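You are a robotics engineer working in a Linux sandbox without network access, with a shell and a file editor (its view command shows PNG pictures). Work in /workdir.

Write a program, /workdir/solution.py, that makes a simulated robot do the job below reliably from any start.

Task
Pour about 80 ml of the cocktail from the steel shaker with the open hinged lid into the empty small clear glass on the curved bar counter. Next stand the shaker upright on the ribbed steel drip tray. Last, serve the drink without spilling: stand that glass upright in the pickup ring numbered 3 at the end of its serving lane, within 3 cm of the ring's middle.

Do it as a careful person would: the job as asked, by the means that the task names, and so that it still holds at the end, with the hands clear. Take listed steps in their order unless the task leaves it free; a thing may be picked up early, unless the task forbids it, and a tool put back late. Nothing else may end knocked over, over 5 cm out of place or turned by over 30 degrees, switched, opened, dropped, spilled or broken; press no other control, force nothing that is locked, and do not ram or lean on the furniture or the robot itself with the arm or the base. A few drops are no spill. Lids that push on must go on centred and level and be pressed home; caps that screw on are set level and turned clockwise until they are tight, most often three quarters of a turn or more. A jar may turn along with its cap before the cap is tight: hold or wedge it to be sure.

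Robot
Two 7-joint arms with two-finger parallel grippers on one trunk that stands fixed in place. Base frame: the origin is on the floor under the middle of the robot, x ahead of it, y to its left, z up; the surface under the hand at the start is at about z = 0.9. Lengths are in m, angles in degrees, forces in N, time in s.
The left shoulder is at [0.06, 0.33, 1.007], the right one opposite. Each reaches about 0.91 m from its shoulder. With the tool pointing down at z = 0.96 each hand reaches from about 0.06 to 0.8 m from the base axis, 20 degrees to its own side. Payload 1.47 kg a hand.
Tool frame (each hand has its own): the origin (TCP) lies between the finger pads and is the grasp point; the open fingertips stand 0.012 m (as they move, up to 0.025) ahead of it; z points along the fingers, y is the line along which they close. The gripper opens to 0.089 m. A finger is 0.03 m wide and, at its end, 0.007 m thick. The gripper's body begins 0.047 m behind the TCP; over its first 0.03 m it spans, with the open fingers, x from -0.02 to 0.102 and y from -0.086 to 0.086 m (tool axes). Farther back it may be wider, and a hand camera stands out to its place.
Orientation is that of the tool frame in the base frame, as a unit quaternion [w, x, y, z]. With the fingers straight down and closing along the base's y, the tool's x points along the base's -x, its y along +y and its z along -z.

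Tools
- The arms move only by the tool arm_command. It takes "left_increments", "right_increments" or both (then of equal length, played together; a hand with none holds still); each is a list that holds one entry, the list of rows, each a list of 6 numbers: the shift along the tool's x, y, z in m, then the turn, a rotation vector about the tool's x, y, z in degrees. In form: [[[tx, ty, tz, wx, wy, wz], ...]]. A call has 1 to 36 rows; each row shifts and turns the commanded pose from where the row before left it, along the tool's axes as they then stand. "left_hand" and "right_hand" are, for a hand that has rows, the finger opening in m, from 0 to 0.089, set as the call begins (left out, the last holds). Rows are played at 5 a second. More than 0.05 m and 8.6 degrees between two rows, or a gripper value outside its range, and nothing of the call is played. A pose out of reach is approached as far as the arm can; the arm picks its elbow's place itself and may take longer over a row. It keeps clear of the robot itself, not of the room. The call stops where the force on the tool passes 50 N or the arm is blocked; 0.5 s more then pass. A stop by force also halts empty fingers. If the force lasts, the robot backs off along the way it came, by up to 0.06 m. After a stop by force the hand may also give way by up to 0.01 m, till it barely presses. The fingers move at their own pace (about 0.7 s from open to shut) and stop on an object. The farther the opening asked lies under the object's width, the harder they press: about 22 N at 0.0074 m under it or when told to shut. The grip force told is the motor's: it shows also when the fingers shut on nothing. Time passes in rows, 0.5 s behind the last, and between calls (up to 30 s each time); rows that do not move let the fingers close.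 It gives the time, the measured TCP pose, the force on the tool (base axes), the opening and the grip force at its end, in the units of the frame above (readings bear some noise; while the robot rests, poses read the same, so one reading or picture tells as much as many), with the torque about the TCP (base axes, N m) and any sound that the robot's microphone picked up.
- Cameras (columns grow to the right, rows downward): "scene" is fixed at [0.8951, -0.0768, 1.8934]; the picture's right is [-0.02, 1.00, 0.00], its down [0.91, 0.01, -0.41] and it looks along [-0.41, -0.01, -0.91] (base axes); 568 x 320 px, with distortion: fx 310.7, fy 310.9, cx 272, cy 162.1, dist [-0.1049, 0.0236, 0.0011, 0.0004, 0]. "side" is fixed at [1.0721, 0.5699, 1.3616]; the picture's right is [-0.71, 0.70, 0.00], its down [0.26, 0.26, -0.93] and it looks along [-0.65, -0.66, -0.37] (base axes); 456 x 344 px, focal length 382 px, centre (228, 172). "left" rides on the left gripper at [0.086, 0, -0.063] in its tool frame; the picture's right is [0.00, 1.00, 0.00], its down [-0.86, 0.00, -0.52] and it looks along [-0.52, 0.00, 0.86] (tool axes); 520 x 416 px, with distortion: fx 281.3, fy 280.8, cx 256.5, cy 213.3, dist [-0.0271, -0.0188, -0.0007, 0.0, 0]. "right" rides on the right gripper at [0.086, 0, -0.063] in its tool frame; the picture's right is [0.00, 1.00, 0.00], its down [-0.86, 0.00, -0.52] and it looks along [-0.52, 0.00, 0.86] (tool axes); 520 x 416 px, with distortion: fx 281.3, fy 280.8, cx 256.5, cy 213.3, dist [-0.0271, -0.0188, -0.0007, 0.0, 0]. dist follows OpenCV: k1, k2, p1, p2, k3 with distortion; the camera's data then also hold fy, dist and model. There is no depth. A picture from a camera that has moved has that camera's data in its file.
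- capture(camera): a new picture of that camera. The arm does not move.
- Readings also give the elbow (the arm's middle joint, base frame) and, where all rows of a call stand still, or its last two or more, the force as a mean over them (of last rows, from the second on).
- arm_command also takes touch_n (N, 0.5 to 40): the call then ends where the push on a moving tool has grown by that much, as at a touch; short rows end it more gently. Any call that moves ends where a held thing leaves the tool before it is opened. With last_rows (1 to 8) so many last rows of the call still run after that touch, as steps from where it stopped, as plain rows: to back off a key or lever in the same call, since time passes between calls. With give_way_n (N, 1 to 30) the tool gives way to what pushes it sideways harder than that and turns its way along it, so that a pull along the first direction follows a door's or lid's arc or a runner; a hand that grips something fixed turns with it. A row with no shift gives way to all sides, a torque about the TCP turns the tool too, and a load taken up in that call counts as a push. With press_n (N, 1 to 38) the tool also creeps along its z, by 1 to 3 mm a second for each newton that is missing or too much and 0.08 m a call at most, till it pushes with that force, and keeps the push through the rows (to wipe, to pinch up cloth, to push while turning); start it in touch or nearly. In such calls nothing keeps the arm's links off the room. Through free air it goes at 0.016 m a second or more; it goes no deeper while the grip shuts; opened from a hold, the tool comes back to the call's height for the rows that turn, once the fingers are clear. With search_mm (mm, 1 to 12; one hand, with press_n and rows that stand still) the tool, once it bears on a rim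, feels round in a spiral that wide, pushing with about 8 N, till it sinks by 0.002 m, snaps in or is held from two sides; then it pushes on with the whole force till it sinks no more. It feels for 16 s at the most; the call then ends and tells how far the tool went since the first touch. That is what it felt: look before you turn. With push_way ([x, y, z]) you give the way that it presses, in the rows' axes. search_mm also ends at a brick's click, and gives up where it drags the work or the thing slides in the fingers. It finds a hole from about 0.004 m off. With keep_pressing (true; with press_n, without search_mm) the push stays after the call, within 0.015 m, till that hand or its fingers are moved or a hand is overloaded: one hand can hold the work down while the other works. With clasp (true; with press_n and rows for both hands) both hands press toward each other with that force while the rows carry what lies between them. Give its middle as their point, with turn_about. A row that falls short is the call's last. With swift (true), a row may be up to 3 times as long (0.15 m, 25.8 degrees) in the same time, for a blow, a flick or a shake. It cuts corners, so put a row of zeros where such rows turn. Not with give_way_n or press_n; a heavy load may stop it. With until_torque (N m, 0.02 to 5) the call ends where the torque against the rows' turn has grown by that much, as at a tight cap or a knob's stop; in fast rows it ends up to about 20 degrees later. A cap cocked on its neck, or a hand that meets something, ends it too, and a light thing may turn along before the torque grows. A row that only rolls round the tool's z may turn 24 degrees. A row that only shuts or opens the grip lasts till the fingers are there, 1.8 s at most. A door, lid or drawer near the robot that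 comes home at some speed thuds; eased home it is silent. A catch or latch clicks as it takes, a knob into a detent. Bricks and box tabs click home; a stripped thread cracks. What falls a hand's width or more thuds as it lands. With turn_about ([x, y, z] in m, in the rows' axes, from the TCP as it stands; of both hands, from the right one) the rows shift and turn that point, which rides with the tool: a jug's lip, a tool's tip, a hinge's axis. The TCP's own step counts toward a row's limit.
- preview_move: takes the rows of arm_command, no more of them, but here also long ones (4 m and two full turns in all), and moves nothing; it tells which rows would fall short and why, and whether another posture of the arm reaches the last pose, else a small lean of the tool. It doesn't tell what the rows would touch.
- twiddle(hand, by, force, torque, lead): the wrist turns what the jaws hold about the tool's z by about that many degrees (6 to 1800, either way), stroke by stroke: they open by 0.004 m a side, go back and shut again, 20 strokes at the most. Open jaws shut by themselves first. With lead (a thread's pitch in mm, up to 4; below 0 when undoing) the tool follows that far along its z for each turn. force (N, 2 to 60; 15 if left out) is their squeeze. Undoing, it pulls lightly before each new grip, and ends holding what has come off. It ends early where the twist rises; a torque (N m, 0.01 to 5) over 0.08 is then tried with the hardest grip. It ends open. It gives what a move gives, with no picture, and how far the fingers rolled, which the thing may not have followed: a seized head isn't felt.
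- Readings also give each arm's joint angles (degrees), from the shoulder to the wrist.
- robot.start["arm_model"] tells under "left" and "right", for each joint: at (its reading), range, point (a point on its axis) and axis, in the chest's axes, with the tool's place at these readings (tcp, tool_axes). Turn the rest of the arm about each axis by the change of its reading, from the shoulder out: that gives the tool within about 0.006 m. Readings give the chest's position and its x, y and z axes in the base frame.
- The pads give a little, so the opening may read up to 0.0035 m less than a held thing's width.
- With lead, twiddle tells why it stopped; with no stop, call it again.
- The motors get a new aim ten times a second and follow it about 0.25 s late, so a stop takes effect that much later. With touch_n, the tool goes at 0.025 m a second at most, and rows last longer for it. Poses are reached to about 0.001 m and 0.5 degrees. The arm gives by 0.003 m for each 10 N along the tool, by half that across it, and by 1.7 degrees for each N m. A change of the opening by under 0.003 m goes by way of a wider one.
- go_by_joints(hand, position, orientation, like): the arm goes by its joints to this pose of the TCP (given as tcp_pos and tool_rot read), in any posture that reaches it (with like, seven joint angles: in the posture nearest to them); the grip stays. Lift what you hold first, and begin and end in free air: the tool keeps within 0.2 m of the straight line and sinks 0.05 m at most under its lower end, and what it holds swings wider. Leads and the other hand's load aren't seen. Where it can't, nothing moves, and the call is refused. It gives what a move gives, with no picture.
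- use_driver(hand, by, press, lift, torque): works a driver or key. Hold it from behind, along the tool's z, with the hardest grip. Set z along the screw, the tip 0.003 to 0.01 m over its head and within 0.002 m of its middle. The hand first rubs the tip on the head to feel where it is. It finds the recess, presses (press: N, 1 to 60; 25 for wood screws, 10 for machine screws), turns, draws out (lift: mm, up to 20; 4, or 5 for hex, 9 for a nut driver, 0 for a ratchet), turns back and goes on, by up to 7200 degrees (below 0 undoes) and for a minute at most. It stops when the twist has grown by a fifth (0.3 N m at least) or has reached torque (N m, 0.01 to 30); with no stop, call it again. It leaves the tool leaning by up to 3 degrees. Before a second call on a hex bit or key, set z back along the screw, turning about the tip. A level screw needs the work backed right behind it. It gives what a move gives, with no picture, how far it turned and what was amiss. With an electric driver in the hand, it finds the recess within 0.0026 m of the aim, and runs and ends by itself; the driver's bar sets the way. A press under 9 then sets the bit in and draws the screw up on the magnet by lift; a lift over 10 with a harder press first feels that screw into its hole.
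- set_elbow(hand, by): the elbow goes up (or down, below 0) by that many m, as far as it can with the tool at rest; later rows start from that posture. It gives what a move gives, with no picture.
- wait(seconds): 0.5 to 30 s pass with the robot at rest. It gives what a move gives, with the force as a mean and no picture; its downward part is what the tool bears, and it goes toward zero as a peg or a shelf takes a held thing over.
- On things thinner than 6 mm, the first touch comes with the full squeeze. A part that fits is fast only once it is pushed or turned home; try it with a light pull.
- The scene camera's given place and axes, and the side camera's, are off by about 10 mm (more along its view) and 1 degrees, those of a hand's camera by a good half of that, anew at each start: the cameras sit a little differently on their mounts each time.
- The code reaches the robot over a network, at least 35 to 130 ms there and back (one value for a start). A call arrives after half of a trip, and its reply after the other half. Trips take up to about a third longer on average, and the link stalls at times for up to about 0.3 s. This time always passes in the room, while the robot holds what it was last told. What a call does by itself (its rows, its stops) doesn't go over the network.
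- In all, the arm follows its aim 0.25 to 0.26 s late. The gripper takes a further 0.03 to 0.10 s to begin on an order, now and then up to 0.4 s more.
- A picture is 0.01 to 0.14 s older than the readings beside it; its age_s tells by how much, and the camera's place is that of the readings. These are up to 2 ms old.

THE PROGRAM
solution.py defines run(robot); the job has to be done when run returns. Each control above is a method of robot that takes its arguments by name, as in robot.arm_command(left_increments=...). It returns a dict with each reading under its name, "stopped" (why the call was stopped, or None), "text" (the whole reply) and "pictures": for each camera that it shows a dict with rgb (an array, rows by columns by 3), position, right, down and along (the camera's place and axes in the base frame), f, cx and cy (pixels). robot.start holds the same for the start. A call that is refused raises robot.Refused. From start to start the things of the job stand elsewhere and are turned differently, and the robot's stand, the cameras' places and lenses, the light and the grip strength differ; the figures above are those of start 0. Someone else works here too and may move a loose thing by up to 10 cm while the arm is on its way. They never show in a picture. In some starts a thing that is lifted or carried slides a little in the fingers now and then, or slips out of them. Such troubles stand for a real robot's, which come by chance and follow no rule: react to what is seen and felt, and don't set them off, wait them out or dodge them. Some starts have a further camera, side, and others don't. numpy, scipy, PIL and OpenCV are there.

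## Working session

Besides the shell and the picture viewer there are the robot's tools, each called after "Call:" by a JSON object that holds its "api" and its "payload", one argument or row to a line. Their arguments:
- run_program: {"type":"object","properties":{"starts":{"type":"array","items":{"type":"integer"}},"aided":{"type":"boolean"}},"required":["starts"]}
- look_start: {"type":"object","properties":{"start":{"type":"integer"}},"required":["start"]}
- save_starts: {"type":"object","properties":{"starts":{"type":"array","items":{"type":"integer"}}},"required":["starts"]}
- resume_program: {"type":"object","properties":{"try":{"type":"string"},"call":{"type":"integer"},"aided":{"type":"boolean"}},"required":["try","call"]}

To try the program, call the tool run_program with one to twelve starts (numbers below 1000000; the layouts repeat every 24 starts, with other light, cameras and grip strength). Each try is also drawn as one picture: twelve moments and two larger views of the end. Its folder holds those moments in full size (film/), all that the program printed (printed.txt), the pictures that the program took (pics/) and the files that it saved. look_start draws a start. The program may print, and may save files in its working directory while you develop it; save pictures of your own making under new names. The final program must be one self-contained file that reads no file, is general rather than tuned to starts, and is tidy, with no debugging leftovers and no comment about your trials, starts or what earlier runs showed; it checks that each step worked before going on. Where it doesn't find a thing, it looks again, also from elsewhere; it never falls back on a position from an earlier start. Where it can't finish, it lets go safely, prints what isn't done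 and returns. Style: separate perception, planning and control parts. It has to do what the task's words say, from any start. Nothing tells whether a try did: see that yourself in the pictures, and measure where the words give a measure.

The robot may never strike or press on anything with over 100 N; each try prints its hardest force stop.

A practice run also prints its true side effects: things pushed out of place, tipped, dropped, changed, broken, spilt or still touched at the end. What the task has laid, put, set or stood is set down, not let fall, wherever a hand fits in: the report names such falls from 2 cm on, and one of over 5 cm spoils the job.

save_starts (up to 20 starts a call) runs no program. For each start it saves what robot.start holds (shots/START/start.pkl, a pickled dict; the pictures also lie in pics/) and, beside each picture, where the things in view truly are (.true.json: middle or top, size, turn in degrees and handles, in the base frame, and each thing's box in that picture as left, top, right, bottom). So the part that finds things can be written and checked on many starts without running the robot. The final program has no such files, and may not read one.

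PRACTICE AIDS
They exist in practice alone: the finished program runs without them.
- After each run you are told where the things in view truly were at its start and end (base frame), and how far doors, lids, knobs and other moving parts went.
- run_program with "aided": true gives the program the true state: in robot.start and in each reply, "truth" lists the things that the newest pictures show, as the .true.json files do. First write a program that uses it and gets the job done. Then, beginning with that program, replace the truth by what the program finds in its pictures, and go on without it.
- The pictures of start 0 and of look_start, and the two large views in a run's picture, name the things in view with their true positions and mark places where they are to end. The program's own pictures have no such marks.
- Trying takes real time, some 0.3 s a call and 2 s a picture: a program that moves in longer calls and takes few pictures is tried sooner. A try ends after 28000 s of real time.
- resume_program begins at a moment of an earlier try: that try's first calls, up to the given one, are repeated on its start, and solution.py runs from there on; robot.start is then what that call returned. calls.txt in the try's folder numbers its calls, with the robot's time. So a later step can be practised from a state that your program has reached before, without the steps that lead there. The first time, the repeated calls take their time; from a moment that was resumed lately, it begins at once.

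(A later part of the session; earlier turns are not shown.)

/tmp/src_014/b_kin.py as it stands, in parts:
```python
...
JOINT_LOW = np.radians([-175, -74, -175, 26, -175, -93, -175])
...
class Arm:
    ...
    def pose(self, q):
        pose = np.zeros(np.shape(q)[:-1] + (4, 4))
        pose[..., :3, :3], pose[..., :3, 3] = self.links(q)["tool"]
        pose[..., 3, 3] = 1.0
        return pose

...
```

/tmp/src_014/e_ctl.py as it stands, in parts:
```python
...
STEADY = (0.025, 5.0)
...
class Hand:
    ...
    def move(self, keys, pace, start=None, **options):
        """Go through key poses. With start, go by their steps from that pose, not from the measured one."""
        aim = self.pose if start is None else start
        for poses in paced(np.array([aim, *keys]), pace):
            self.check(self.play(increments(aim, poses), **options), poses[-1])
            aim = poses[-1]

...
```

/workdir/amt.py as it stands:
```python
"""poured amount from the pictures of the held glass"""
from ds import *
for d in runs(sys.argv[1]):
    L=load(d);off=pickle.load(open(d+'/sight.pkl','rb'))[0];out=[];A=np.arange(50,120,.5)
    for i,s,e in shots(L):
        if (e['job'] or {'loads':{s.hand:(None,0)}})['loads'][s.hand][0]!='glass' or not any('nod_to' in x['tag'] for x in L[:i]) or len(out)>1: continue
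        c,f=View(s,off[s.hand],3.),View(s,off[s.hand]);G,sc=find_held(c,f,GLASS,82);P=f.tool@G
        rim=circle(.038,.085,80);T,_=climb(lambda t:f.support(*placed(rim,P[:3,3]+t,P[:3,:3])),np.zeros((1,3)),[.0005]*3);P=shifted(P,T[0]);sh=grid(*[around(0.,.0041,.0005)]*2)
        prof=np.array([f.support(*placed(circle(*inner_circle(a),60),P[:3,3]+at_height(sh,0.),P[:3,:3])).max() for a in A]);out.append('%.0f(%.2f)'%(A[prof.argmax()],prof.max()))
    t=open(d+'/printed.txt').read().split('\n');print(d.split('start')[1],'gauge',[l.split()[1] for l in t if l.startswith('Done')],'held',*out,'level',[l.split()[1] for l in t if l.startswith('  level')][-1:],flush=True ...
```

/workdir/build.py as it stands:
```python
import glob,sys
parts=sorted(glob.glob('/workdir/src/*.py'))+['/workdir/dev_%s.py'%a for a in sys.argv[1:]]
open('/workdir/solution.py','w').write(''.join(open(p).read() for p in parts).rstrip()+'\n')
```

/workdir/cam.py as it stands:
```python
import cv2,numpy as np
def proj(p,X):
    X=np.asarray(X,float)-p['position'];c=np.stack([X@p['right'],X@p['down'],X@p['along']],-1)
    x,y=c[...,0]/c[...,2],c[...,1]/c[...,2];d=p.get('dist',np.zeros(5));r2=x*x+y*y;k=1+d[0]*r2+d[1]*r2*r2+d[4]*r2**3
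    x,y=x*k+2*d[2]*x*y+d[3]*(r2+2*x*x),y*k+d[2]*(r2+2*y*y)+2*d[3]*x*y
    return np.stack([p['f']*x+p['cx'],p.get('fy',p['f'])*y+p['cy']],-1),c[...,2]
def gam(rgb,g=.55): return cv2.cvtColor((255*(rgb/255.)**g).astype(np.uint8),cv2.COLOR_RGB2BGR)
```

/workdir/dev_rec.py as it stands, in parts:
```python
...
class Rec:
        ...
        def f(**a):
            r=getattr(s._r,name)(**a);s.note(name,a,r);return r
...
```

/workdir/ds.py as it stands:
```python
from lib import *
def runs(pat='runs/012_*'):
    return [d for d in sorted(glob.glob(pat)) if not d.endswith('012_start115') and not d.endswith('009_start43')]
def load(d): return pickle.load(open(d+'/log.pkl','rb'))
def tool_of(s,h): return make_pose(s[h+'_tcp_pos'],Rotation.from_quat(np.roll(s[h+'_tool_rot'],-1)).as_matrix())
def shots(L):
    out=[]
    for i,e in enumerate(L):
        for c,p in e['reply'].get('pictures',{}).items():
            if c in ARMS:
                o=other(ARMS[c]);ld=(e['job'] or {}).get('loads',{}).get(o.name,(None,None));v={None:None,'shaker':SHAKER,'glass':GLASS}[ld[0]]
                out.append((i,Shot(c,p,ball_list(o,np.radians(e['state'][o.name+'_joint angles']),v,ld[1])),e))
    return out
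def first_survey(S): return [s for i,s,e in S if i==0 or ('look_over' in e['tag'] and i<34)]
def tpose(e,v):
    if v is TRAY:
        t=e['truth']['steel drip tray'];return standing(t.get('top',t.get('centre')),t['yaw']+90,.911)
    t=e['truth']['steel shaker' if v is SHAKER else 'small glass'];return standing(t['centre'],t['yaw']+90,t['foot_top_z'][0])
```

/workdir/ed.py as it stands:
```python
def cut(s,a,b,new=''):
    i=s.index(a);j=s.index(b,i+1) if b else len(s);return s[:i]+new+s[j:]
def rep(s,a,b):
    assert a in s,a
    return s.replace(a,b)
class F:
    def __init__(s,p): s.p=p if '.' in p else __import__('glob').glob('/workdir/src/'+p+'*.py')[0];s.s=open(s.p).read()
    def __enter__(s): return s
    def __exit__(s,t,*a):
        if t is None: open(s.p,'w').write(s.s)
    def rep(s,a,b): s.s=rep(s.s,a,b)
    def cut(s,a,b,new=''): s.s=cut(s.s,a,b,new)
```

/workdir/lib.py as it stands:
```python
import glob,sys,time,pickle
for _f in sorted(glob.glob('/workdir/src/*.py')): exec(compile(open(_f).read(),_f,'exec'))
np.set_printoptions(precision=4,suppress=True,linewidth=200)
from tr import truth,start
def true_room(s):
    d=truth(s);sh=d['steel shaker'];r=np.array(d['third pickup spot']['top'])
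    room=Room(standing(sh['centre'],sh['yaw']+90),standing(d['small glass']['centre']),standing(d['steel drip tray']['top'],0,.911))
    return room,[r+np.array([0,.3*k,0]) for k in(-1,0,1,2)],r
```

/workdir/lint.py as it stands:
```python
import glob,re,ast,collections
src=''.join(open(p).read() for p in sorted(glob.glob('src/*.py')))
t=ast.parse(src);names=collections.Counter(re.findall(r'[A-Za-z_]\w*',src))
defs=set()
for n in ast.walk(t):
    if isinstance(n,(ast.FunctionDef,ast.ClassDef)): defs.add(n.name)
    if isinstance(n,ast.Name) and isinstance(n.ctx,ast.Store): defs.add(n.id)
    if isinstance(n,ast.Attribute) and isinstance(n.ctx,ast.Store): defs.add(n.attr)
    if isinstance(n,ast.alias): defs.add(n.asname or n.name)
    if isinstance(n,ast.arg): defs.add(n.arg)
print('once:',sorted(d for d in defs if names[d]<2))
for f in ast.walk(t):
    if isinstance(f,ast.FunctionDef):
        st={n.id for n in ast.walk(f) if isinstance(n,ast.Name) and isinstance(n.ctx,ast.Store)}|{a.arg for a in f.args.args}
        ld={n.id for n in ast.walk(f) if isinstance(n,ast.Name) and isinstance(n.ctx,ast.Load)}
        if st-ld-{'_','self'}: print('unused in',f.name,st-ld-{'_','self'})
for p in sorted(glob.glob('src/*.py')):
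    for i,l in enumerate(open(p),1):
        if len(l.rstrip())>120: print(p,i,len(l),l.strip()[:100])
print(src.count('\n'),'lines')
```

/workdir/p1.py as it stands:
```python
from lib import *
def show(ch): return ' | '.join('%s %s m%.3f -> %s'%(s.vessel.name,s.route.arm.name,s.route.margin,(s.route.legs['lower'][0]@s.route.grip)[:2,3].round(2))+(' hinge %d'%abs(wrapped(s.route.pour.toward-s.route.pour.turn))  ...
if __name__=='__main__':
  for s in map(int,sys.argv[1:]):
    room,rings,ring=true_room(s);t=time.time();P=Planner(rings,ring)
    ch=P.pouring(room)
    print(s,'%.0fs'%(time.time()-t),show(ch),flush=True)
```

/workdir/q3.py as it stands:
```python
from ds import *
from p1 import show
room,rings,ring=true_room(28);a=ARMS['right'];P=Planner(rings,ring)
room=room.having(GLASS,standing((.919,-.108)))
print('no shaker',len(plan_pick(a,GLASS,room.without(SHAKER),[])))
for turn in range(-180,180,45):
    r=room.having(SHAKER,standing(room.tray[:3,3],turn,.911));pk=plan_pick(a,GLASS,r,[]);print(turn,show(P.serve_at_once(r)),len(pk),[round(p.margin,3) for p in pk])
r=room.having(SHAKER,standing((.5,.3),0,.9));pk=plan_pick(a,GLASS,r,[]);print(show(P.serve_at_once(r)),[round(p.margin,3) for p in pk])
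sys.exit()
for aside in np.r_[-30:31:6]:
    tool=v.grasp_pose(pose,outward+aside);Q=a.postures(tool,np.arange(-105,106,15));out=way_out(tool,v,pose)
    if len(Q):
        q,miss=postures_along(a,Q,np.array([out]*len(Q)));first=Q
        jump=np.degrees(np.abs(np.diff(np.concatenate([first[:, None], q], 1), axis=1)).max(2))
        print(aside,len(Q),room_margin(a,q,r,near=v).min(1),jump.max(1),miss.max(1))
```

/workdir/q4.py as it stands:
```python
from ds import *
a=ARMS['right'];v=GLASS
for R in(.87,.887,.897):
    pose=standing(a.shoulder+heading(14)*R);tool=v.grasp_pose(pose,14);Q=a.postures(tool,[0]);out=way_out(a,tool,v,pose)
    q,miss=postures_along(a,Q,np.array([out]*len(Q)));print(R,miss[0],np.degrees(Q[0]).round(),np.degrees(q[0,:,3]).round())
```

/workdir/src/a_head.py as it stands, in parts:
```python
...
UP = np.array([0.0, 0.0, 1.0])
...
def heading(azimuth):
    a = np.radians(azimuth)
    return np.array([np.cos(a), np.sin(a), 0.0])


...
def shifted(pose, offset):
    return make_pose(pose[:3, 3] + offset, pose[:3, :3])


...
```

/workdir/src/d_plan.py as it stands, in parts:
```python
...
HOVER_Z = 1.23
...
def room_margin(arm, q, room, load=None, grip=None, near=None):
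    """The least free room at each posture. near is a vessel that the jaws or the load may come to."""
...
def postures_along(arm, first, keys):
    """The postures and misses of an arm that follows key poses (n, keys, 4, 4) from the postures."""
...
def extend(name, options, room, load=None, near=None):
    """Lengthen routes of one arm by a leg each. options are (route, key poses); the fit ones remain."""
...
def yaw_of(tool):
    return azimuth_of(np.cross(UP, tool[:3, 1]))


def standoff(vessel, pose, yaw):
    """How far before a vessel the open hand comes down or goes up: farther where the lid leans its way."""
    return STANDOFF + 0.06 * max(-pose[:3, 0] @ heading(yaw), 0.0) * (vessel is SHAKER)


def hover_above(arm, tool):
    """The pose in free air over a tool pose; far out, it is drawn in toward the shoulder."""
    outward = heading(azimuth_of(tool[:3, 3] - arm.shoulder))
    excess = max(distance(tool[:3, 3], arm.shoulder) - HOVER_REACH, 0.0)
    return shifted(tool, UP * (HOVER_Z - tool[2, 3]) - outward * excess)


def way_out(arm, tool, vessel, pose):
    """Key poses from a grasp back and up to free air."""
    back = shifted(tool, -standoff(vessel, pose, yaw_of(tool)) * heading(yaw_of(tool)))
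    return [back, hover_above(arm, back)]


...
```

```bash
cd /workdir && export OMP_NUM_THREADS=1 && python - <<'E'
from ed import F
with F('d') as f:
    f.cut('def hover_above(','def within_reach','''def way_out(tool, vessel, pose):
    """Key poses from a grasp back and up to free air."""
    back = shifted(tool, -standoff(vessel, pose, yaw_of(tool)) * heading(yaw_of(tool)))
    return [back, shifted(back, UP * (HOVER_Z - back[2, 3]))]


''')
    f.rep('HOVER_REACH = 0.775\n','')
    f.rep('way_out(arm, ','way_out(')
    f.rep('way_out(r.arm, ','way_out(')
    f.rep('0.06 - 10 * miss','0.06 - 30 * miss')
with F('f') as f:
    f.rep('hand.move([hover_above(hand.arm, hand.pose)], STEADY)','hand.move([shifted(hand.pose, UP * (HOVER_Z - hand.pose[2, 3]))], STEADY)')
with F('b') as f:
    f.rep('postures, misses = [], []','postures = []')
    f.rep('''            misses.append(np.linalg.norm(error[:, :3], axis=1))
        return np.stack(postures, 1), np.stack(misses, 1)''','''        postures = np.stack(postures, 1)
        return postures, np.linalg.norm((poses - self.pose(postures))[..., :3, 3], axis=-1)''')
E
sed -i 's/way_out(a,/way_out(/' q4.py; python q4.py; python q3.py; python lint.py; tail -n 3 /tmp/mc1.txt; tail -n 3 /tmp/mc2.txt
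```

```text
0.87 [0. 0. 0. 0. 0. 0. 0. 0. 0. 0. 0. 0. 0. 0. 0.] [14. 58.  0. 61.  0.  1.  0.] [70. 79. 86. 92. 92. 91. 90. 89. 87. 85. 82. 79. 76. 71. 66.]
0.887 [0.0002 0.     0.     0.     0.     0.     0.     0.     0.     0.     0.     0.     0.     0.     0.    ] [14. 64. -0. 50.  0.  6.  0.] [62. 72. 80. 87. 86. 86. 85. 83. 81. 79. 76. 73. 69. 64. 58.]
0.897 [0.0009 0.     0.     0.     0.     0.     0.     0.     0.     0.     0.     0.     0.     0.     0.    ] [14. 69. -0. 41.  0. 10.  0.] [57. 67. 76. 83. 83. 82. 81. 80. 78. 75. 72. 69. 64. 59. 53.]
no shaker 16
-180 glass right m0.036 -> [0.79 0.02] 16 [np.float64(0.033), np.float64(0.036), np.float64(0.035), np.float64(0.033), np.float64(0.036), np.float64(0.033), np.float64(0.04), np.float64(0.039), np.float64(0.039), np.float64(0.037), np.float64(0.032), np.float64(0.037), np.float64(0.022), np.float64(0.026), np.float64(0.02), np.float64(0.015)]
-135 glass right m0.032 -> [0.79 0.02] 16 [np.float64(0.033), np.float64(0.037), np.float64(0.036), np.float64(0.035), np.float64(0.033), np.float64(0.036), np.float64(0.034), np.float64(0.033), np.float64(0.04), np.float64(0.039), np.float64(0.039), np.float64(0.037), np.float64(0.032), np.float64(0.037), np.float64(0.022), np.float64(0.026)]
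-90 glass right m0.032 -> [0.79 0.02] 16 [np.float64(0.033), np.float64(0.037), np.float64(0.036), np.float64(0.035), np.float64(0.033), np.float64(0.036), np.float64(0.034), np.float64(0.033), np.float64(0.04), np.float64(0.039), np.float64(0.039), np.float64(0.037), np.float64(0.032), np.float64(0.037), np.float64(0.022), np.float64(0.026)]
-45 glass right m0.032 -> [0.79 0.02] 16 [np.float64(0.033), np.float64(0.037), np.float64(0.036), np.float64(0.035), np.float64(0.033), np.float64(0.036), np.float64(0.034), np.float64(0.033), np.float64(0.04), np.float64(0.039), np.float64(0.039), np.float64(0.037), np.float64(0.032), np.float64(0.037), np.float64(0.022), np.float64(0.026)]
0 glass right m0.034 -> [0.79 0.02] 16 [np.float64(0.031), np.float64(0.034), np.float64(0.033), np.float64(0.033), np.float64(0.036), np.float64(0.034), np.float64(0.033), np.float64(0.04), np.float64(0.032), np.float64(0.039), np.float64(0.037), np.float64(0.032), np.float64(0.037), np.float64(0.02), np.float64(0.008), np.float64(0.007)]
45 glass right m0.030 -> [0.79 0.02] 6 [np.float64(0.03), np.float64(0.037), np.float64(0.028), np.float64(0.032), np.float64(0.021), np.float64(0.007)]
90 glass right m0.025 -> [0.79 0.02] 4 [np.float64(0.032), np.float64(0.017), np.float64(0.019), np.float64(0.016)]
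135 glass right m0.032 -> [0.79 0.02] 12 [np.float64(0.033), np.float64(0.033), np.float64(0.029), np.float64(0.031), np.float64(0.037), np.float64(0.032), np.float64(0.03), np.float64(0.019), np.float64(0.016), np.float64(0.013), np.float64(0.015), np.float64(0.009)]
glass right m0.037 -> [0.79 0.02] [np.float64(0.037), np.float64(0.037), np.float64(0.037), np.float64(0.038), np.float64(0.038), np.float64(0.038), np.float64(0.038), np.float64(0.037), np.float64(0.037), np.float64(0.036), np.float64(0.036), np.float64(0.037), np.float64(0.037), np.float64(0.033), np.float64(0.033), np.float64(0.036)]
once: []
1879 lines
33 OK  steps 3 setbacks 1 worst (0.0179, 142, 'right') 29s
34 OK  steps 4 setbacks 1 worst (0.0204, 135, 'left') 42s
35 OK  steps 4 setbacks 1 worst (0.0203, 139, 'left') 73s
1041 OK  steps 2 setbacks 0 worst (0.0193, 98, 'right') 22s
1042 OK  steps 3 setbacks 0 worst (0.0173, 125, 'left') 74s
1043 OK  steps 2 setbacks 0 worst (0.0205, 90, 'right') 36s
```

```bash
cd /workdir && export OMP_NUM_THREADS=1 && pkill -f mc.py; grep -c OK /tmp/mc1.txt /tmp/mc2.txt; grep BAD /tmp/mc1.txt /tmp/mc2.txt; python - <<'E'
from ed import F
with F('d') as f:
    f.cut('    """The last postures and the least margins along key poses;','def extend(','''    """The last postures and the least margins along key poses. Wild swings, misses and full stretch count as tight."""
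    q, miss = postures_along(arm, first, keys)
    jump = np.degrees(np.abs(np.diff(np.concatenate([first[:, None], q], 1), axis=1)).max(2))
    bend = np.degrees(q[..., 3] - JOINT_LOW[3])
    margins = [room_margin(arm, q, room, **load), 0.003 * (25 - jump), 0.06 - 30 * miss, 0.001 * bend]
    return q[:, -1], np.min(margins, (0, 2))


''')
E
python lint.py; (python p1.py 0 1 2 3 4 5 6 7 8 9 10 11 > /tmp/p1a.txt & python p1.py 12 13 14 15 16 17 18 19 20 21 22 23 > /tmp/p1b.txt; wait); cat /tmp/p1a.txt /tmp/p1b.txt
```

```text
/tmp/mc1.txt:35
/tmp/mc2.txt:44
/tmp/mc1.txt:28 BAD steps 2 setbacks 1 worst (0.0206, 109, 'left') 31s
once: []
1880 lines
0 30s glass right m0.033 -> [0.68 0.06] | shaker right m0.020 -> [ 0.51 -0.23] hinge 158 | glass left m0.044 -> [0.79 0.12]
1 8s shaker left m0.020 -> [ 0.51 -0.13] hinge 134 | glass left m0.044 -> [ 0.79 -0.03]
2 7s shaker right m0.020 -> [ 0.51 -0.07] hinge 156 | glass left m0.040 -> [0.79 0.12]
3 13s shaker left m0.017 -> [ 0.42 -0.26] hinge 88 | glass left m0.044 -> [0.79 0.02]
4 7s shaker left m0.020 -> [ 0.51 -0.33] hinge 95 | glass left m0.030 -> [0.79 0.02]
5 11s shaker left m0.020 -> [ 0.36 -0.21] hinge 167 | glass left m0.044 -> [0.79 0.07]
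6 4s shaker left m0.020 -> [0.5  0.14] hinge 154 | glass left m0.039 -> [0.74 0.42]
7 3s shaker right m0.020 -> [ 0.56 -0.34] hinge 174 | glass right m0.026 -> [0.84 0.02]
8 35s glass right m0.033 -> [0.74 0.12] | shaker left m0.016 -> [ 0.71 -0.06] hinge 149 | glass left m0.037 -> [0.84 0.22]
9 6s shaker left m0.020 -> [ 0.51 -0.08] hinge 176 | glass right m0.028 -> [0.79 0.07]
10 6s glass right m0.044 -> [0.68 0.06] | shaker left m0.020 -> [ 0.61 -0.21] hinge 150 | glass left m0.044 -> [0.79 0.07]
11 17s glass right m0.042 -> [0.68 0.  ] | shaker left m0.020 -> [ 0.51 -0.18] hinge 166 | glass left m0.044 -> [0.79 0.07]
12 22s glass right m0.033 -> [0.62 0.06] | shaker right m0.020 -> [ 0.61 -0.21] hinge 172 | glass left m0.041 -> [0.79 0.07]
13 6s shaker right m0.020 -> [ 0.51 -0.21] hinge 162 | glass left m0.044 -> [0.79 0.27]
14 8s shaker left m0.020 -> [ 0.51 -0.29] hinge 170 | glass left m0.044 -> [0.79 0.12]
15 8s shaker right m0.020 -> [ 0.51 -0.27] hinge 133 | glass left m0.044 -> [0.79 0.12]
16 4s shaker left m0.020 -> [ 0.46 -0.1 ] hinge 102 | glass left m0.044 -> [0.74 0.32]
17 8s shaker left m0.020 -> [ 0.38 -0.21] hinge 164 | glass left m0.028 -> [0.79 0.07]
18 3s shaker right m0.020 -> [ 0.51 -0.3 ] hinge 122 | glass right m0.033 -> [0.79 0.07]
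19 8s shaker left m0.020 -> [ 0.45 -0.16] hinge 81 | glass left m0.044 -> [0.79 0.12]
20 4s shaker right m0.020 -> [ 0.51 -0.28] hinge 165 | glass right m0.034 -> [0.79 0.12]
21 13s glass right m0.044 -> [ 0.68 -0.  ] | shaker left m0.020 -> [ 0.51 -0.28] hinge 163 | glass left m0.044 -> [0.79 0.07]
22 4s shaker right m0.020 -> [ 0.69 -0.31] hinge 135 | glass right m0.029 -> [ 0.79 -0.03]
23 9s shaker left m0.020 -> [ 0.47 -0.16] hinge 150 | glass left m0.033 -> [0.79 0.12]
```

```bash
cd /workdir && python build.py rec
```

```text
(no output)
```

Call:
{"api": "run_program", "payload": {
  "starts": [212,213,214,215,216,217,218,219,220,221,222,234]
}}

```text
start 212: the program ran to its end; ended at 401 s after 141 calls; force stops 0; side effects: none; picture: runs/015_start212/film.png
truly, at the start (base frame, m): steel shaker middle [0.722, -0.085, 0.983], turned 156.0 degrees; small glass middle [0.74, -0.275, 0.943], turned 127.0 degrees; steel drip tray top [0.51, -0.285, 0.91], turned -90.0 degrees; third pickup spot top [0.792, 0.124, 0.9], turned 174.0 degrees; shaker lid middle [0.693, -0.15, 1.112], turned to 115.2 degrees (shut 0.0, open 120.0)
truly, at the end (base frame, m): steel shaker middle [0.509, -0.277, 0.994], turned 134.0 degrees; small glass middle [0.784, 0.122, 0.943], turned -152.0 degrees; steel drip tray top [0.51, -0.285, 0.91], turned -90.0 degrees; third pickup spot top [0.792, 0.124, 0.9], turned 174.0 degrees; shaker lid middle [0.459, -0.326, 1.123], turned to 114.0 degrees (shut 0.0, open 120.0)
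truly, parts that move: shaker lid turns from 0 (shut) to 120 (open) degrees: 115.2 at the start, 113.5 to 116.5 on the way, 114 at the end
  score 26 survey 2.08
  score 26 survey 2.05
  score 26 survey 2.08
  score 26 survey 1.82
t=28 call 27 step shaker left pours [ 0.512 -0.279  0.911] m 0.020
  gauge w0 359: expected 42, weighed 32 -> 33
  level 24.9 -> 28.5 (bias -3.0)
  gauge w0 358: expected 55, weighed 47 -> 49
  level 44.0 -> 47.1 (bias -2.9)
  gauge w0 358: expected 64, weighed 63 -> 63
  level 58.3 -> 61.8 (bias -3.2)
  gauge w0 357: expected 71, weighed 88 -> 81
  LOW 84 level 0.18
JOINTS off 92 [ 11. -56. -57. 115.  22.  91. -80.] [-16.  18.   2.  -2.  14.   9. -14.]
t=312 call 102 step glass right  [0.795 0.124 0.9  ] m 0.033
Setback: the glass has slid in the fingers.
Done: 81 ml served.
sim 401 s, real 1571 s, cpu 116 s, 142 calls

start 213: the program ran to its end; ended at 437 s after 157 calls; force stops 0; side effects: none; picture: runs/015_start213/film.png
truly, at the start (base frame, m): steel shaker middle [0.641, 0.167, 0.983], turned 136.0 degrees; small glass middle [0.884, -0.15, 0.943], turned 119.0 degrees; steel drip tray top [0.51, -0.282, 0.91], turned -90.0 degrees; third pickup spot top [0.792, 0.074, 0.9], turned 174.0 degrees; shaker lid middle [0.592, 0.116, 1.112], turned to 115.2 degrees (shut 0.0, open 120.0); steel drip tray middle [0.51, -0.282, 0.905], turned -90.0 degrees
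truly, at the end (base frame, m): steel shaker middle [0.511, -0.278, 0.994], turned 111.0 degrees; small glass middle [0.799, 0.076, 0.943], turned 159.0 degrees; steel drip tray top [0.51, -0.282, 0.91], turned -90.0 degrees; third pickup spot top [0.792, 0.074, 0.9], turned 174.0 degrees; shaker lid middle [0.445, -0.303, 1.123], turned to 114.5 degrees (shut 0.0, open 120.0)
truly, parts that move: shaker lid turns from 0 (shut) to 120 (open) degrees: 115.2 at the start, 114.2 to 116.3 on the way, 114.5 at the end
  score 25 survey 2.21
  score 25 survey 1.68
  score 25 survey 2.00
  score 25 survey 1.68
t=29 call 26 step glass right  [0.68 0.   0.9 ] m 0.044
t=118 call 55 step shaker left pours [ 0.511 -0.278  0.911] m 0.020
  gauge w0 361: expected 42, weighed 43 -> 43
  level 42.1 -> 42.4 (bias -0.2)
  gauge w0 360: expected 62, weighed 74 -> 71
  level 70.1 -> 71.1 (bias -1.0)
  gauge w0 360: expected 76, weighed 76 -> 76
  level 89.0 -> 85.0 (bias 1.3)
t=357 call 123 step glass left  [0.798 0.076 0.9  ] m 0.044
Done: 85 ml served.
sim 437 s, real 1797 s, cpu 138 s, 158 calls

start 214: the program ran to its end; ended at 328 s after 119 calls; force stops 0; side effects: none; picture: runs/015_start214/film.png
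truly, at the start (base frame, m): steel shaker middle [0.559, 0.106, 0.983], turned -94.0 degrees; small glass middle [0.907, -0.173, 0.943], turned -101.0 degrees; steel drip tray top [0.691, -0.31, 0.91], turned -90.0 degrees; third pickup spot top [0.792, -0.026, 0.9], turned 174.0 degrees; shaker lid middle [0.63, 0.101, 1.112], turned to 115.2 degrees (shut 0.0, open 120.0)
truly, at the end (base frame, m): steel shaker middle [0.69, -0.308, 0.994], turned -111.0 degrees; small glass middle [0.795, -0.028, 0.943], turned -81.0 degrees; steel drip tray top [0.691, -0.31, 0.91], turned -90.0 degrees; third pickup spot top [0.792, -0.026, 0.9], turned 174.0 degrees
truly, parts that move: shaker lid turns from 0 (shut) to 120 (open) degrees: 115.2 at the start, 115.2 to 116.5 on the way, 116.1 at the end
  score 26 survey 2.26
  score 26 survey 1.71
  score 26 survey 4.01
  score 26 survey 1.49
t=29 call 27 step shaker right pours [ 0.687 -0.309  0.911] m 0.020
  gauge w0 358: expected 42, weighed 73 -> 69
  LOW 62 level 0.10
  gauge w0 358: expected 75, weighed 81 -> 79
  LOW 67 level 0.13
t=248 call 83 step glass right  [ 0.795 -0.029  0.9  ] m 0.025
Done: 79 ml served.
sim 328 s, real 1302 s, cpu 100 s, 120 calls

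start 215: the program ran to its end; ended at 370 s after 128 calls; force stops 0; side effects: none; picture: runs/015_start215/film.png
truly, at the start (base frame, m): steel shaker middle [0.701, 0.093, 0.983], turned -171.0 degrees; small glass middle [0.493, -0.011, 0.943], turned -55.0 degrees; steel drip tray top [0.473, -0.16, 0.91], turned -90.0 degrees; third pickup spot top [0.792, 0.124, 0.9], turned 174.0 degrees; steel drip tray middle [0.473, -0.16, 0.905], turned -90.0 degrees; shaker lid middle [0.712, 0.023, 1.112], turned to 115.2 degrees (shut 0.0, open 120.0)
truly, at the end (base frame, m): steel shaker middle [0.472, -0.158, 0.994], turned -178.0 degrees; small glass middle [0.8, 0.122, 0.943], turned -49.0 degrees; steel drip tray top [0.473, -0.16, 0.91], turned -90.0 degrees; third pickup spot top [0.792, 0.124, 0.9], turned 174.0 degrees; shaker lid middle [0.475, -0.228, 1.123], turned to 114.8 degrees (shut 0.0, open 120.0)
truly, parts that move: shaker lid turns from 0 (shut) to 120 (open) degrees: 115.2 at the start, 114.5 to 116.3 on the way, 114.8 at the end
  score 25 survey 2.17
  score 25 survey 2.20
  score 25 survey 3.44
  score 25 survey 1.63
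t=30 call 26 step shaker left pours [ 0.471 -0.161  0.911] m 0.020
  gauge w0 363: expected 42, weighed 37 -> 37
  LOW 64 level 0.11
  gauge w0 363: expected 60, weighed 64 -> 63
  LOW 69 level 0.04
  gauge w0 363: expected 72, weighed 81 -> 78
  LOW 74 level 0.05
JOINTS off 83 [-58.  74. 103.  47. -12. 121. -80.] [ -0. -13. -25.   0.  20.  -1. -12.]
t=290 call 93 step glass left  [0.798 0.121 0.9  ] m 0.033
Done: 78 ml served.
sim 370 s, real 1500 s, cpu 114 s, 129 calls

start 216: the program ran to its end; ended at 489 s after 165 calls; force stops 0; side effects: none; picture: runs/015_start216/film.png
truly, at the start (base frame, m): steel shaker middle [0.503, 0.182, 0.983], turned 95.0 degrees; small glass middle [0.669, -0.293, 0.943], turned 104.0 degrees; steel drip tray top [0.51, -0.231, 0.91], turned -90.0 degrees; third pickup spot top [0.792, 0.124, 0.9], turned 174.0 degrees; shaker lid middle [0.432, 0.176, 1.112], turned to 115.2 degrees (shut 0.0, open 120.0); steel drip tray middle [0.51, -0.231, 0.905], turned -90.0 degrees
truly, at the end (base frame, m): steel shaker middle [0.507, -0.23, 0.994], turned 72.0 degrees; small glass middle [0.798, 0.124, 0.943], turned 142.0 degrees; steel drip tray top [0.51, -0.231, 0.91], turned -90.0 degrees; third pickup spot top [0.792, 0.124, 0.9], turned 174.0 degrees; shaker lid middle [0.441, -0.208, 1.124], turned to 112.8 degrees (shut 0.0, open 120.0)
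truly, parts that move: shaker lid turns from 0 (shut) to 120 (open) degrees: 115.2 at the start, 112.4 to 116.4 on the way, 112.8 at the end
  score 26 survey 2.20
  score 26 survey 1.33
  score 26 survey 1.02
  score 26 survey 2.11
t=32 call 27 step glass right  [0.68 0.06 0.9 ] m 0.033
t=122 call 55 step shaker right pours [ 0.508 -0.23   0.911] m 0.020
  gauge w0 359: expected 42, weighed 19 -> 21
  gauge w0 359: expected 52, weighed 61 -> 60
  level 59.3 -> 59.6 (bias -0.2)
  gauge w0 359: expected 70, weighed 62 -> 65
  level 67.0 -> 65.8 (bias 1.0)
  gauge w0 359: expected 73, weighed 79 -> 76
  level 74.3 -> 74.7 (bias 0.1)
  gauge w0 359: expected 80, weighed 80 -> 80
  level 78.7 -> 79.0 (bias -0.1)
t=410 call 130 step glass left  [0.798 0.124 0.9  ] m 0.044
Done: 79 ml served.
sim 489 s, real 1772 s, cpu 152 s, 166 calls

start 217: the program ran to its end; ended at 405 s after 139 calls; force stops 0; side effects: none; picture: runs/015_start217/film.png
truly, at the start (base frame, m): steel shaker middle [0.521, 0.205, 0.983], turned 160.0 degrees; small glass middle [0.842, 0.098, 0.943], turned -1.0 degrees; steel drip tray top [0.51, -0.126, 0.91], turned -90.0 degrees; third pickup spot top [0.792, -0.026, 0.9], turned 174.0 degrees; shaker lid middle [0.497, 0.138, 1.112], turned to 115.2 degrees (shut 0.0, open 120.0); steel drip tray middle [0.51, -0.126, 0.905], turned -90.0 degrees
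truly, at the end (base frame, m): steel shaker middle [0.511, -0.125, 0.994], turned -176.0 degrees; small glass middle [0.801, -0.026, 0.943], turned -9.0 degrees; steel drip tray top [0.51, -0.126, 0.91], turned -90.0 degrees; third pickup spot top [0.792, -0.026, 0.9], turned 174.0 degrees
truly, parts that move: shaker lid turns from 0 (shut) to 120 (open) degrees: 115.2 at the start, 114.2 to 116.2 on the way, 114.6 at the end
  score 26 survey 2.44
  score 26 survey 1.39
  score 26 survey 1.54
  score 26 survey 2.93
t=31 call 27 step shaker left pours [ 0.51  -0.126  0.911] m 0.020
  find 63 glass score 0.04 shift 6
  gauge w0 363: expected 42, weighed 40 -> 40
  LOW 69 level 0.14
  gauge w0 364: expected 61, weighed 45 -> 48
  LOW 74 level 0.13
  gauge w0 364: expected 65, weighed 63 -> 63
  LOW 79 level 0.14
  gauge w0 364: expected 72, weighed 86 -> 81
  LOW 84 level 0.16
t=321 call 102 step glass left  [ 0.801 -0.026  0.9  ] m 0.044
Done: 81 ml served.
sim 405 s, real 1635 s, cpu 105 s, 140 calls

start 218: the program ran to its end; ended at 434 s after 137 calls; force stops 0; side effects: none; picture: runs/015_start218/film.png
truly, at the start (base frame, m): steel shaker middle [0.508, 0.352, 0.983], turned 120.0 degrees; small glass middle [0.674, 0.263, 0.943], turned 98.0 degrees; steel drip tray top [0.51, -0.068, 0.91], turned -90.0 degrees; third pickup spot top [0.792, 0.124, 0.9], turned 174.0 degrees; shaker lid middle [0.447, 0.316, 1.112], turned to 115.2 degrees (shut 0.0, open 120.0); steel drip tray middle [0.51, -0.068, 0.905], turned -90.0 degrees
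truly, at the end (base frame, m): steel shaker middle [0.503, -0.07, 0.994], turned 85.0 degrees; small glass middle [0.795, 0.124, 0.943], turned 87.0 degrees; steel drip tray top [0.51, -0.068, 0.91], turned -90.0 degrees; third pickup spot top [0.792, 0.124, 0.9], turned 174.0 degrees
truly, parts that move: shaker lid turns from 0 (shut) to 120 (open) degrees: 115.2 at the start, 113.1 to 116.4 on the way, 113.6 at the end
  score 25 survey 2.38
  score 25 survey 0.90
  score 25 survey 0.61
  score 25 survey 2.21
t=32 call 26 step shaker right pours [ 0.512 -0.068  0.911] m 0.020
  gauge w0 360: expected 42, weighed 13 -> 16
  gauge w0 360: expected 49, weighed 43 -> 44
  level 53.2 -> 49.5 (bias 3.2)
  gauge w0 362: expected 65, weighed 70 -> 69
  level 70.6 -> 68.1 (bias 2.6)
  gauge w0 361: expected 74, weighed 79 -> 77
  level 74.7 -> 74.0 (bias 1.4)
  gauge w0 361: expected 79, weighed 82 -> 80
  level 83.3 -> 81.5 (bias 1.5)
t=350 call 102 step glass left  [0.798 0.124 0.9  ] m 0.040
Setback: the glass has slid in the fingers.
Done: 81 ml served.
sim 434 s, real 1644 s, cpu 118 s, 138 calls

start 219: the program ran to its end; ended at 429 s after 137 calls; force stops 0; side effects: none; picture: runs/015_start219/film.png
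truly, at the start (base frame, m): steel shaker middle [0.666, 0.153, 0.983], turned -108.0 degrees; small glass middle [0.538, -0.083, 0.943], turned -171.0 degrees; steel drip tray top [0.42, -0.26, 0.91], turned -90.0 degrees; third pickup spot top [0.792, 0.024, 0.9], turned 174.0 degrees; steel drip tray middle [0.42, -0.26, 0.905], turned -90.0 degrees
truly, at the end (base frame, m): steel shaker middle [0.423, -0.255, 0.994], turned -153.0 degrees; small glass middle [0.795, 0.026, 0.943], turned -152.0 degrees; steel drip tray top [0.42, -0.26, 0.91], turned -90.0 degrees; third pickup spot top [0.792, 0.024, 0.9], turned 174.0 degrees; shaker lid middle [0.456, -0.319, 1.122], turned to 117.3 degrees (shut 0.0, open 120.0)
truly, parts that move: shaker lid turns from 0 (shut) to 120 (open) degrees: 115.2 at the start, 115.2 to 117.3 on the way, 117.3 at the end
  score 25 survey 1.83
  score 25 survey 1.98
  score 25 survey 3.89
  score 25 survey 1.50
t=30 call 26 step shaker left pours [ 0.421 -0.256  0.911] m 0.017
  gauge w0 361: expected 42, weighed 51 -> 50
  LOW 64 level 0.16
  gauge w0 361: expected 66, weighed 60 -> 62
  LOW 69 level 0.10
  gauge w0 361: expected 71, weighed 63 -> 66
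  LOW 74 level 0.04
  gauge w0 361: expected 73, weighed 70 -> 71
  LOW 79 level 0.06
  gauge w0 361: expected 76, weighed 82 -> 79
  LOW 84 level 0.04
JOINTS off 93 [-87.  75. 105.  69.  -7. 117. -80.] [ -2. -19. -23.   0.  18.   0. -17.]
t=350 call 103 step glass left  [0.798 0.025 0.9  ] m 0.044
Done: 79 ml served.
sim 429 s, real 1688 s, cpu 129 s, 138 calls

start 220: the program ran to its end; ended at 439 s after 141 calls; force stops 0; side effects: none; picture: runs/015_start220/film.png
truly, at the start (base frame, m): steel shaker middle [0.697, 0.004, 0.983], turned -123.0 degrees; small glass middle [0.851, -0.048, 0.943], turned 3.0 degrees; steel drip tray top [0.51, -0.334, 0.91], turned -90.0 degrees; third pickup spot top [0.792, 0.024, 0.9], turned 174.0 degrees
truly, at the end (base frame, m): steel shaker middle [0.515, -0.329, 0.994], turned -154.0 degrees; small glass middle [0.797, 0.027, 0.943], turned 6.0 degrees; steel drip tray top [0.51, -0.334, 0.91], turned -90.0 degrees; third pickup spot top [0.792, 0.024, 0.9], turned 174.0 degrees; shaker lid middle [0.546, -0.394, 1.122], turned to 116.9 degrees (shut 0.0, open 120.0)
truly, parts that move: shaker lid turns from 0 (shut) to 120 (open) degrees: 115.2 at the start, 115.2 to 116.9 on the way, 116.9 at the end
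  score 25 survey 1.77
  score 25 survey 2.55
  score 25 survey 4.31
  score 25 survey 1.08
t=28 call 26 step shaker left pours [ 0.51  -0.328  0.911] m 0.020
  find 57 glass score 0.07 shift 4
  find 59 glass score 0.01 shift 3
  gauge w0 362: expected 42, weighed 56 -> 55
  LOW 65 level 0.00
  gauge w0 362: expected 68, weighed 68 -> 68
  LOW 70 level 0.00
  gauge w0 362: expected 74, weighed 70 -> 72
  LOW 75 level 0.00
  gauge w0 362: expected 77, weighed 74 -> 76
  LOW 80 level 0.00
  gauge w0 362: expected 81, weighed 72 -> 76
  LOW 85 level 0.00
  gauge w0 362: expected 81, weighed 75 -> 78
  LOW 90 level 0.00
  find 97 tray score 0.46 shift 12
t=362 call 106 step glass left  [0.798 0.028 0.9  ] m 0.033
Done: 78 ml served.
sim 439 s, real 1661 s, cpu 116 s, 142 calls

start 221: the program ran to its end; ended at 430 s after 146 calls; force stops 0; side effects: none; picture: runs/015_start221/film.png
truly, at the start (base frame, m): steel shaker middle [0.466, 0.031, 0.983], turned 81.0 degrees; small glass middle [0.632, 0.001, 0.943], turned -107.0 degrees; steel drip tray top [0.359, -0.21, 0.91], turned -90.0 degrees; third pickup spot top [0.792, 0.074, 0.9], turned 174.0 degrees; shaker lid middle [0.396, 0.042, 1.112], turned to 115.2 degrees (shut 0.0, open 120.0); steel drip tray middle [0.359, -0.21, 0.905], turned -90.0 degrees
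truly, at the end (base frame, m): steel shaker middle [0.358, -0.214, 0.994], turned 106.0 degrees; small glass middle [0.796, 0.072, 0.943], turned -97.0 degrees; steel drip tray top [0.359, -0.21, 0.91], turned -90.0 degrees; third pickup spot top [0.792, 0.074, 0.9], turned 174.0 degrees; shaker lid middle [0.291, -0.233, 1.124], turned to 113.2 degrees (shut 0.0, open 120.0)
truly, parts that move: shaker lid turns from 0 (shut) to 120 (open) degrees: 115.2 at the start, 112.8 to 116.3 on the way, 113.2 at the end
  score 26 survey 1.55
  score 26 survey 1.53
  score 26 survey 1.64
  score 26 survey 2.10
t=29 call 27 step shaker left pours [ 0.359 -0.212  0.911] m 0.020
  gauge w0 359: expected 42, weighed 46 -> 45
  LOW 68 level 0.00
  gauge w0 359: expected 63, weighed 60 -> 61
  LOW 73 level 0.06
  gauge w0 359: expected 71, weighed 66 -> 68
  LOW 78 level 0.10
  gauge w0 359: expected 74, weighed 75 -> 75
  LOW 83 level 0.00
  gauge w0 359: expected 80, weighed 77 -> 78
  LOW 88 level 0.00
t=348 call 108 step glass left  [0.795 0.073 0.9  ] m 0.044
Done: 78 ml served.
sim 430 s, real 1648 s, cpu 120 s, 147 calls

start 222: the program ran to its end; ended at 389 s after 131 calls; force stops 0; side effects: none; picture: runs/015_start222/film.png
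truly, at the start (base frame, m): steel shaker middle [0.774, 0.449, 0.983], turned 124.0 degrees; small glass middle [0.914, 0.221, 0.943], turned 118.0 degrees; steel drip tray top [0.504, 0.14, 0.91], turned -90.0 degrees; third pickup spot top [0.742, 0.424, 0.9], turned 174.0 degrees; steel drip tray middle [0.504, 0.14, 0.905], turned -90.0 degrees
truly, at the end (base frame, m): steel shaker middle [0.499, 0.132, 0.994], turned 64.0 degrees; small glass middle [0.741, 0.424, 0.943], turned 133.0 degrees; steel drip tray top [0.504, 0.14, 0.91], turned -90.0 degrees; third pickup spot top [0.742, 0.424, 0.9], turned 174.0 degrees
truly, parts that move: shaker lid turns from 0 (shut) to 120 (open) degrees: 115.2 at the start, 113.9 to 116.5 on the way, 114.4 at the end; fourth lane pusher slides from 0 (shut) to 498 (open) mm: 0 at the start, 0 to 0 on the way, 0 at the end; third lane pusher slides from 0 (shut) to 515 (open) mm: 0 at the start, 0 to 0 on the way, 0 at the end
  score 25 survey 2.56
  score 25 survey 0.55
  score 25 survey 0.57
  score 25 survey 1.97
t=28 call 26 step shaker left pours [0.502 0.136 0.911] m 0.020
JOINTS off 33 [-93.  67. 107.  99. -29.  32. -36.] [ -4. -12.  -5.   1.  26.  -3. -17.]
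  find 61 glass score 0.10 shift 2
  gauge w0 359: expected 42, weighed 33 -> 34
  LOW 67 level -0.01
  gauge w0 359: expected 58, weighed 63 -> 62
  LOW 72 level 0.00
  gauge w0 359: expected 72, weighed 77 -> 75
  LOW 77 level 0.00
  gauge w0 359: expected 80, weighed 86 -> 83
  LOW 82 level 0.00
t=313 call 97 step glass left  [0.741 0.423 0.9  ] m 0.038
Done: 83 ml served.
sim 389 s, real 1689 s, cpu 105 s, 132 calls

start 234: the program ran to its end; ended at 487 s after 166 calls; force stops 0; side effects: none; picture: runs/015_start234/film.png
truly, at the start (base frame, m): steel shaker middle [0.485, -0.02, 0.983], turned -62.0 degrees; small glass middle [0.889, -0.244, 0.943], turned 147.0 degrees; steel drip tray top [0.51, -0.299, 0.91], turned -90.0 degrees; third pickup spot top [0.792, 0.074, 0.9], turned 174.0 degrees; shaker lid middle [0.547, 0.014, 1.112], turned to 115.2 degrees (shut 0.0, open 120.0)
truly, at the end (base frame, m): steel shaker middle [0.512, -0.301, 0.994], turned -157.0 degrees; small glass middle [0.796, 0.072, 0.943], turned -159.0 degrees; steel drip tray top [0.51, -0.299, 0.91], turned -90.0 degrees; third pickup spot top [0.792, 0.074, 0.9], turned 174.0 degrees; shaker lid middle [0.539, -0.365, 1.123], turned to 114.4 degrees (shut 0.0, open 120.0)
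truly, parts that move: shaker lid turns from 0 (shut) to 120 (open) degrees: 115.2 at the start, 113.9 to 116.2 on the way, 114.4 at the end
  score 25 survey 2.12
  score 25 survey 1.67
  score 25 survey 2.20
  LOW 25 survey 0.39
  score 48 survey 3.26
  score 48 survey 2.55
  score 48 survey 3.01
  score 48 survey 1.06
t=82 call 49 step shaker right pours [ 0.512 -0.297  0.911] m 0.020
  gauge w0 355: expected 42, weighed 51 -> 50
  LOW 88 level 0.14
  gauge w0 355: expected 65, weighed 62 -> 63
  LOW 93 level 0.15
  gauge w0 355: expected 72, weighed 73 -> 73
  LOW 98 level 0.17
  gauge w0 355: expected 78, weighed 73 -> 75
  LOW 103 level 0.18
  gauge w0 355: expected 80, weighed 68 -> 73
  LOW 108 level 0.19
  gauge w0 355: expected 78, weighed 87 -> 83
  LOW 113 level 0.17
t=405 call 128 step glass right  [0.798 0.073 0.9  ] m 0.031
Done: 83 ml served.
sim 487 s, real 1778 s, cpu 175 s, 167 calls
```

```bash
cd /workdir && export OMP_NUM_THREADS=1; python amt.py 'runs/015_*'; cat lg.py sh2.py k5.py; python lg.py runs/015_start212 120 142
```

```text
212 gauge ['81'] held 86(0.79) 88(0.67) level ['58.3']
213 gauge ['85'] held 80(0.83) 80(0.83) level ['89.0']
214 gauge ['79'] held 79(0.90) 84(0.86) level []
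215 gauge ['78'] held 67(0.68) 76(0.82) level []
216 gauge ['79'] held 82(0.85) 82(0.84) level ['78.7']
217 gauge ['81'] held 80(1.00) 80(0.88) level []
218 gauge ['81'] held 78(0.93) 83(0.70) level ['83.3']
219 gauge ['79'] held 70(0.43) 74(0.73) level []
220 gauge ['78'] held 74(0.90) 76(0.80) level []
221 gauge ['78'] held 80(0.66) 86(0.62) level []
222 gauge ['83'] held 84(0.85) 92(0.63) level []
234 gauge ['83'] held 82(0.90) 89(0.83) level []
import sys,pickle,numpy as np
np.set_printoptions(precision=3,suppress=True,linewidth=220)
L=pickle.load(open(sys.argv[1]+'/log.pkl','rb'));a,b=int(sys.argv[2]),int(sys.argv[3])
for i,e in list(enumerate(L))[a:b]:
    A=e['args'];h=A.get('hand') or A.get('camera') or ('left' if 'left_increments' in A else 'right' if 'right_increments' in A else '');s=e['state'];T=e['truth']
    o='%d t%.0f %s %s %s'%(i,s['time_s'],e['name'][:7],h[:5],e['tag'][-28:])
    if h in('left','right') and e['name']!='capture': o+=' %s w%.4f F%.1f'%(np.array(s[h+'_tcp_pos']),s[h+'_grip_width'],s[h+'_contact_force'][2])
    if e['name']=='wait': o+=' %s s %.2f %.2f'%(A['seconds'],s['left_mean force'][2],s['right_mean force'][2])
    for n in('steel shaker','small glass'):
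        if n in T: o+=' |%s %s t%s'%(n[6],np.array(T[n]['centre']),T[n].get('tilt'))
    print(o,(s['stopped'] or '')[:40] if e['name']!='capture' else '')
import sys,pickle
from cam import *;from mont import *
L=pickle.load(open(sys.argv[1]+'/log.pkl','rb'))
P=[(i,c,p,e['tag']) for i,e in enumerate(L) for c,p in e['reply'].get('pictures',{}).items() if i>0]
a,b=int(sys.argv[2]),int(sys.argv[3]);P=P[a:b]
cv2.imwrite('v/a.png',mont([gam(p['rgb'],.7) for i,c,p,t in P],int(sys.argv[4]),(390,312),['%d %s %s'%(i,c[0],t[-22:]) for i,c,p,t in P]))
from ds import *;from cam import gam;from mont import *
ims=[];lab=[]
for d in runs(sys.argv[1]):
    L=load(d);S=shots(L);z=Sight();z.offsets,z.rings,z.ring=pickle.load(open(d+'/sight.pkl','rb'));SC=pickle.load(open(d+'/scores.pkl','rb'))
    i,_,sc,_,ml=[x for x in SC if x[1]=='level'][-1];_,s,e=[x for x in S if x[0]==i][0];P=e['job']['glass'];f=z.view(s,Room(),None)
    u,v=f.pixels(f.local(P[:3,3]+UP*.045));u,v=int(u),int(v);im=gam(f.rgb);im[f.depth<np.linalg.norm(f.eye-P[:3,3]),1]//=2
    im=cv2.resize(np.pad(im,((70,70),(70,70),(0,0)))[v:v+140,u:u+140],None,fx=2.6,fy=2.6,interpolation=cv2.INTER_CUBIC)
    for c in(circle(.038,.085,16),circle(*inner_circle(ml),14)):
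        for a,b in zip(*f.pixels(f.local(transform(P,c[0])))): cv2.circle(im,(int((a-u+70.5)*2.6),int((b-v+70.5)*2.6)),1,(0,0,255),-1)
    ims.append(im);lab.append(d[-3:]+' %.0f %.2f'%(ml,sc))
cv2.imwrite('v/a.png',mont(ims,4,labels=lab))
120 t342 capture right _p>approach>confirm>shot 
121 t347 arm_com right _p>approach>move [ 0.695 -0.206  1.014] w0.0887 F-0.2 
122 t347 capture right _p>approach>confirm>shot 
123 t351 arm_com right _p>approach>move [ 0.695 -0.206  0.96 ] w0.0887 F0.0 
124 t351 capture right _p>approach>confirm>shot 
125 t355 arm_com right _p>approach>move [ 0.714 -0.237  0.96 ] w0.0887 F0.5 
126 t355 capture right _p>approach>confirm>shot 
127 t360 arm_com right _p>approach>move [ 0.738 -0.273  0.959] w0.0887 F0.4 
128 t362 arm_com right pick_up>grasp>set_fingers [ 0.738 -0.273  0.96 ] w0.0738 F-0.2 
129 t364 arm_com right _p>pick_up>move [ 0.739 -0.272  0.987] w0.0738 F-2.0 
130 t364 capture right up>check_grip>seen_grip>shot 
131 t375 arm_com right _p>carry>move [0.791 0.121 0.987] w0.0762 F3.4 
132 t375 capture right ry>check_grip>seen_grip>shot 
133 t375 capture right ver>free_hand>seen_grip>shot 
134 t387 arm_com right hand>put_down>lower_to_touch [0.791 0.122 0.987] w0.0762 F0.2 stopped in row 4 (right hand): the force
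135 t389 arm_com right wn>let_go>let_go>set_fingers [0.791 0.122 0.987] w0.0887 F-0.3 
136 t392 arm_com right hand>put_down>draw_back>move [0.723 0.079 0.985] w0.0887 F1.0 
137 t395 arm_com right hand>put_down>draw_back>move [0.723 0.08  1.231] w0.0887 F-0.2 
138 t395 capture right recover>shot 
139 t397 go_by_j right ansit>try_transit>go_through [ 0.711 -0.181  1.298] w0.0887 F0.0 
140 t399 go_by_j right ansit>try_transit>go_through [ 0.604 -0.424  1.344] w0.0887 F0.8 
141 t401 go_by_j right ansit>try_transit>go_through [ 0.421 -0.619  1.3  ] w0.0887 F-0.5 
```

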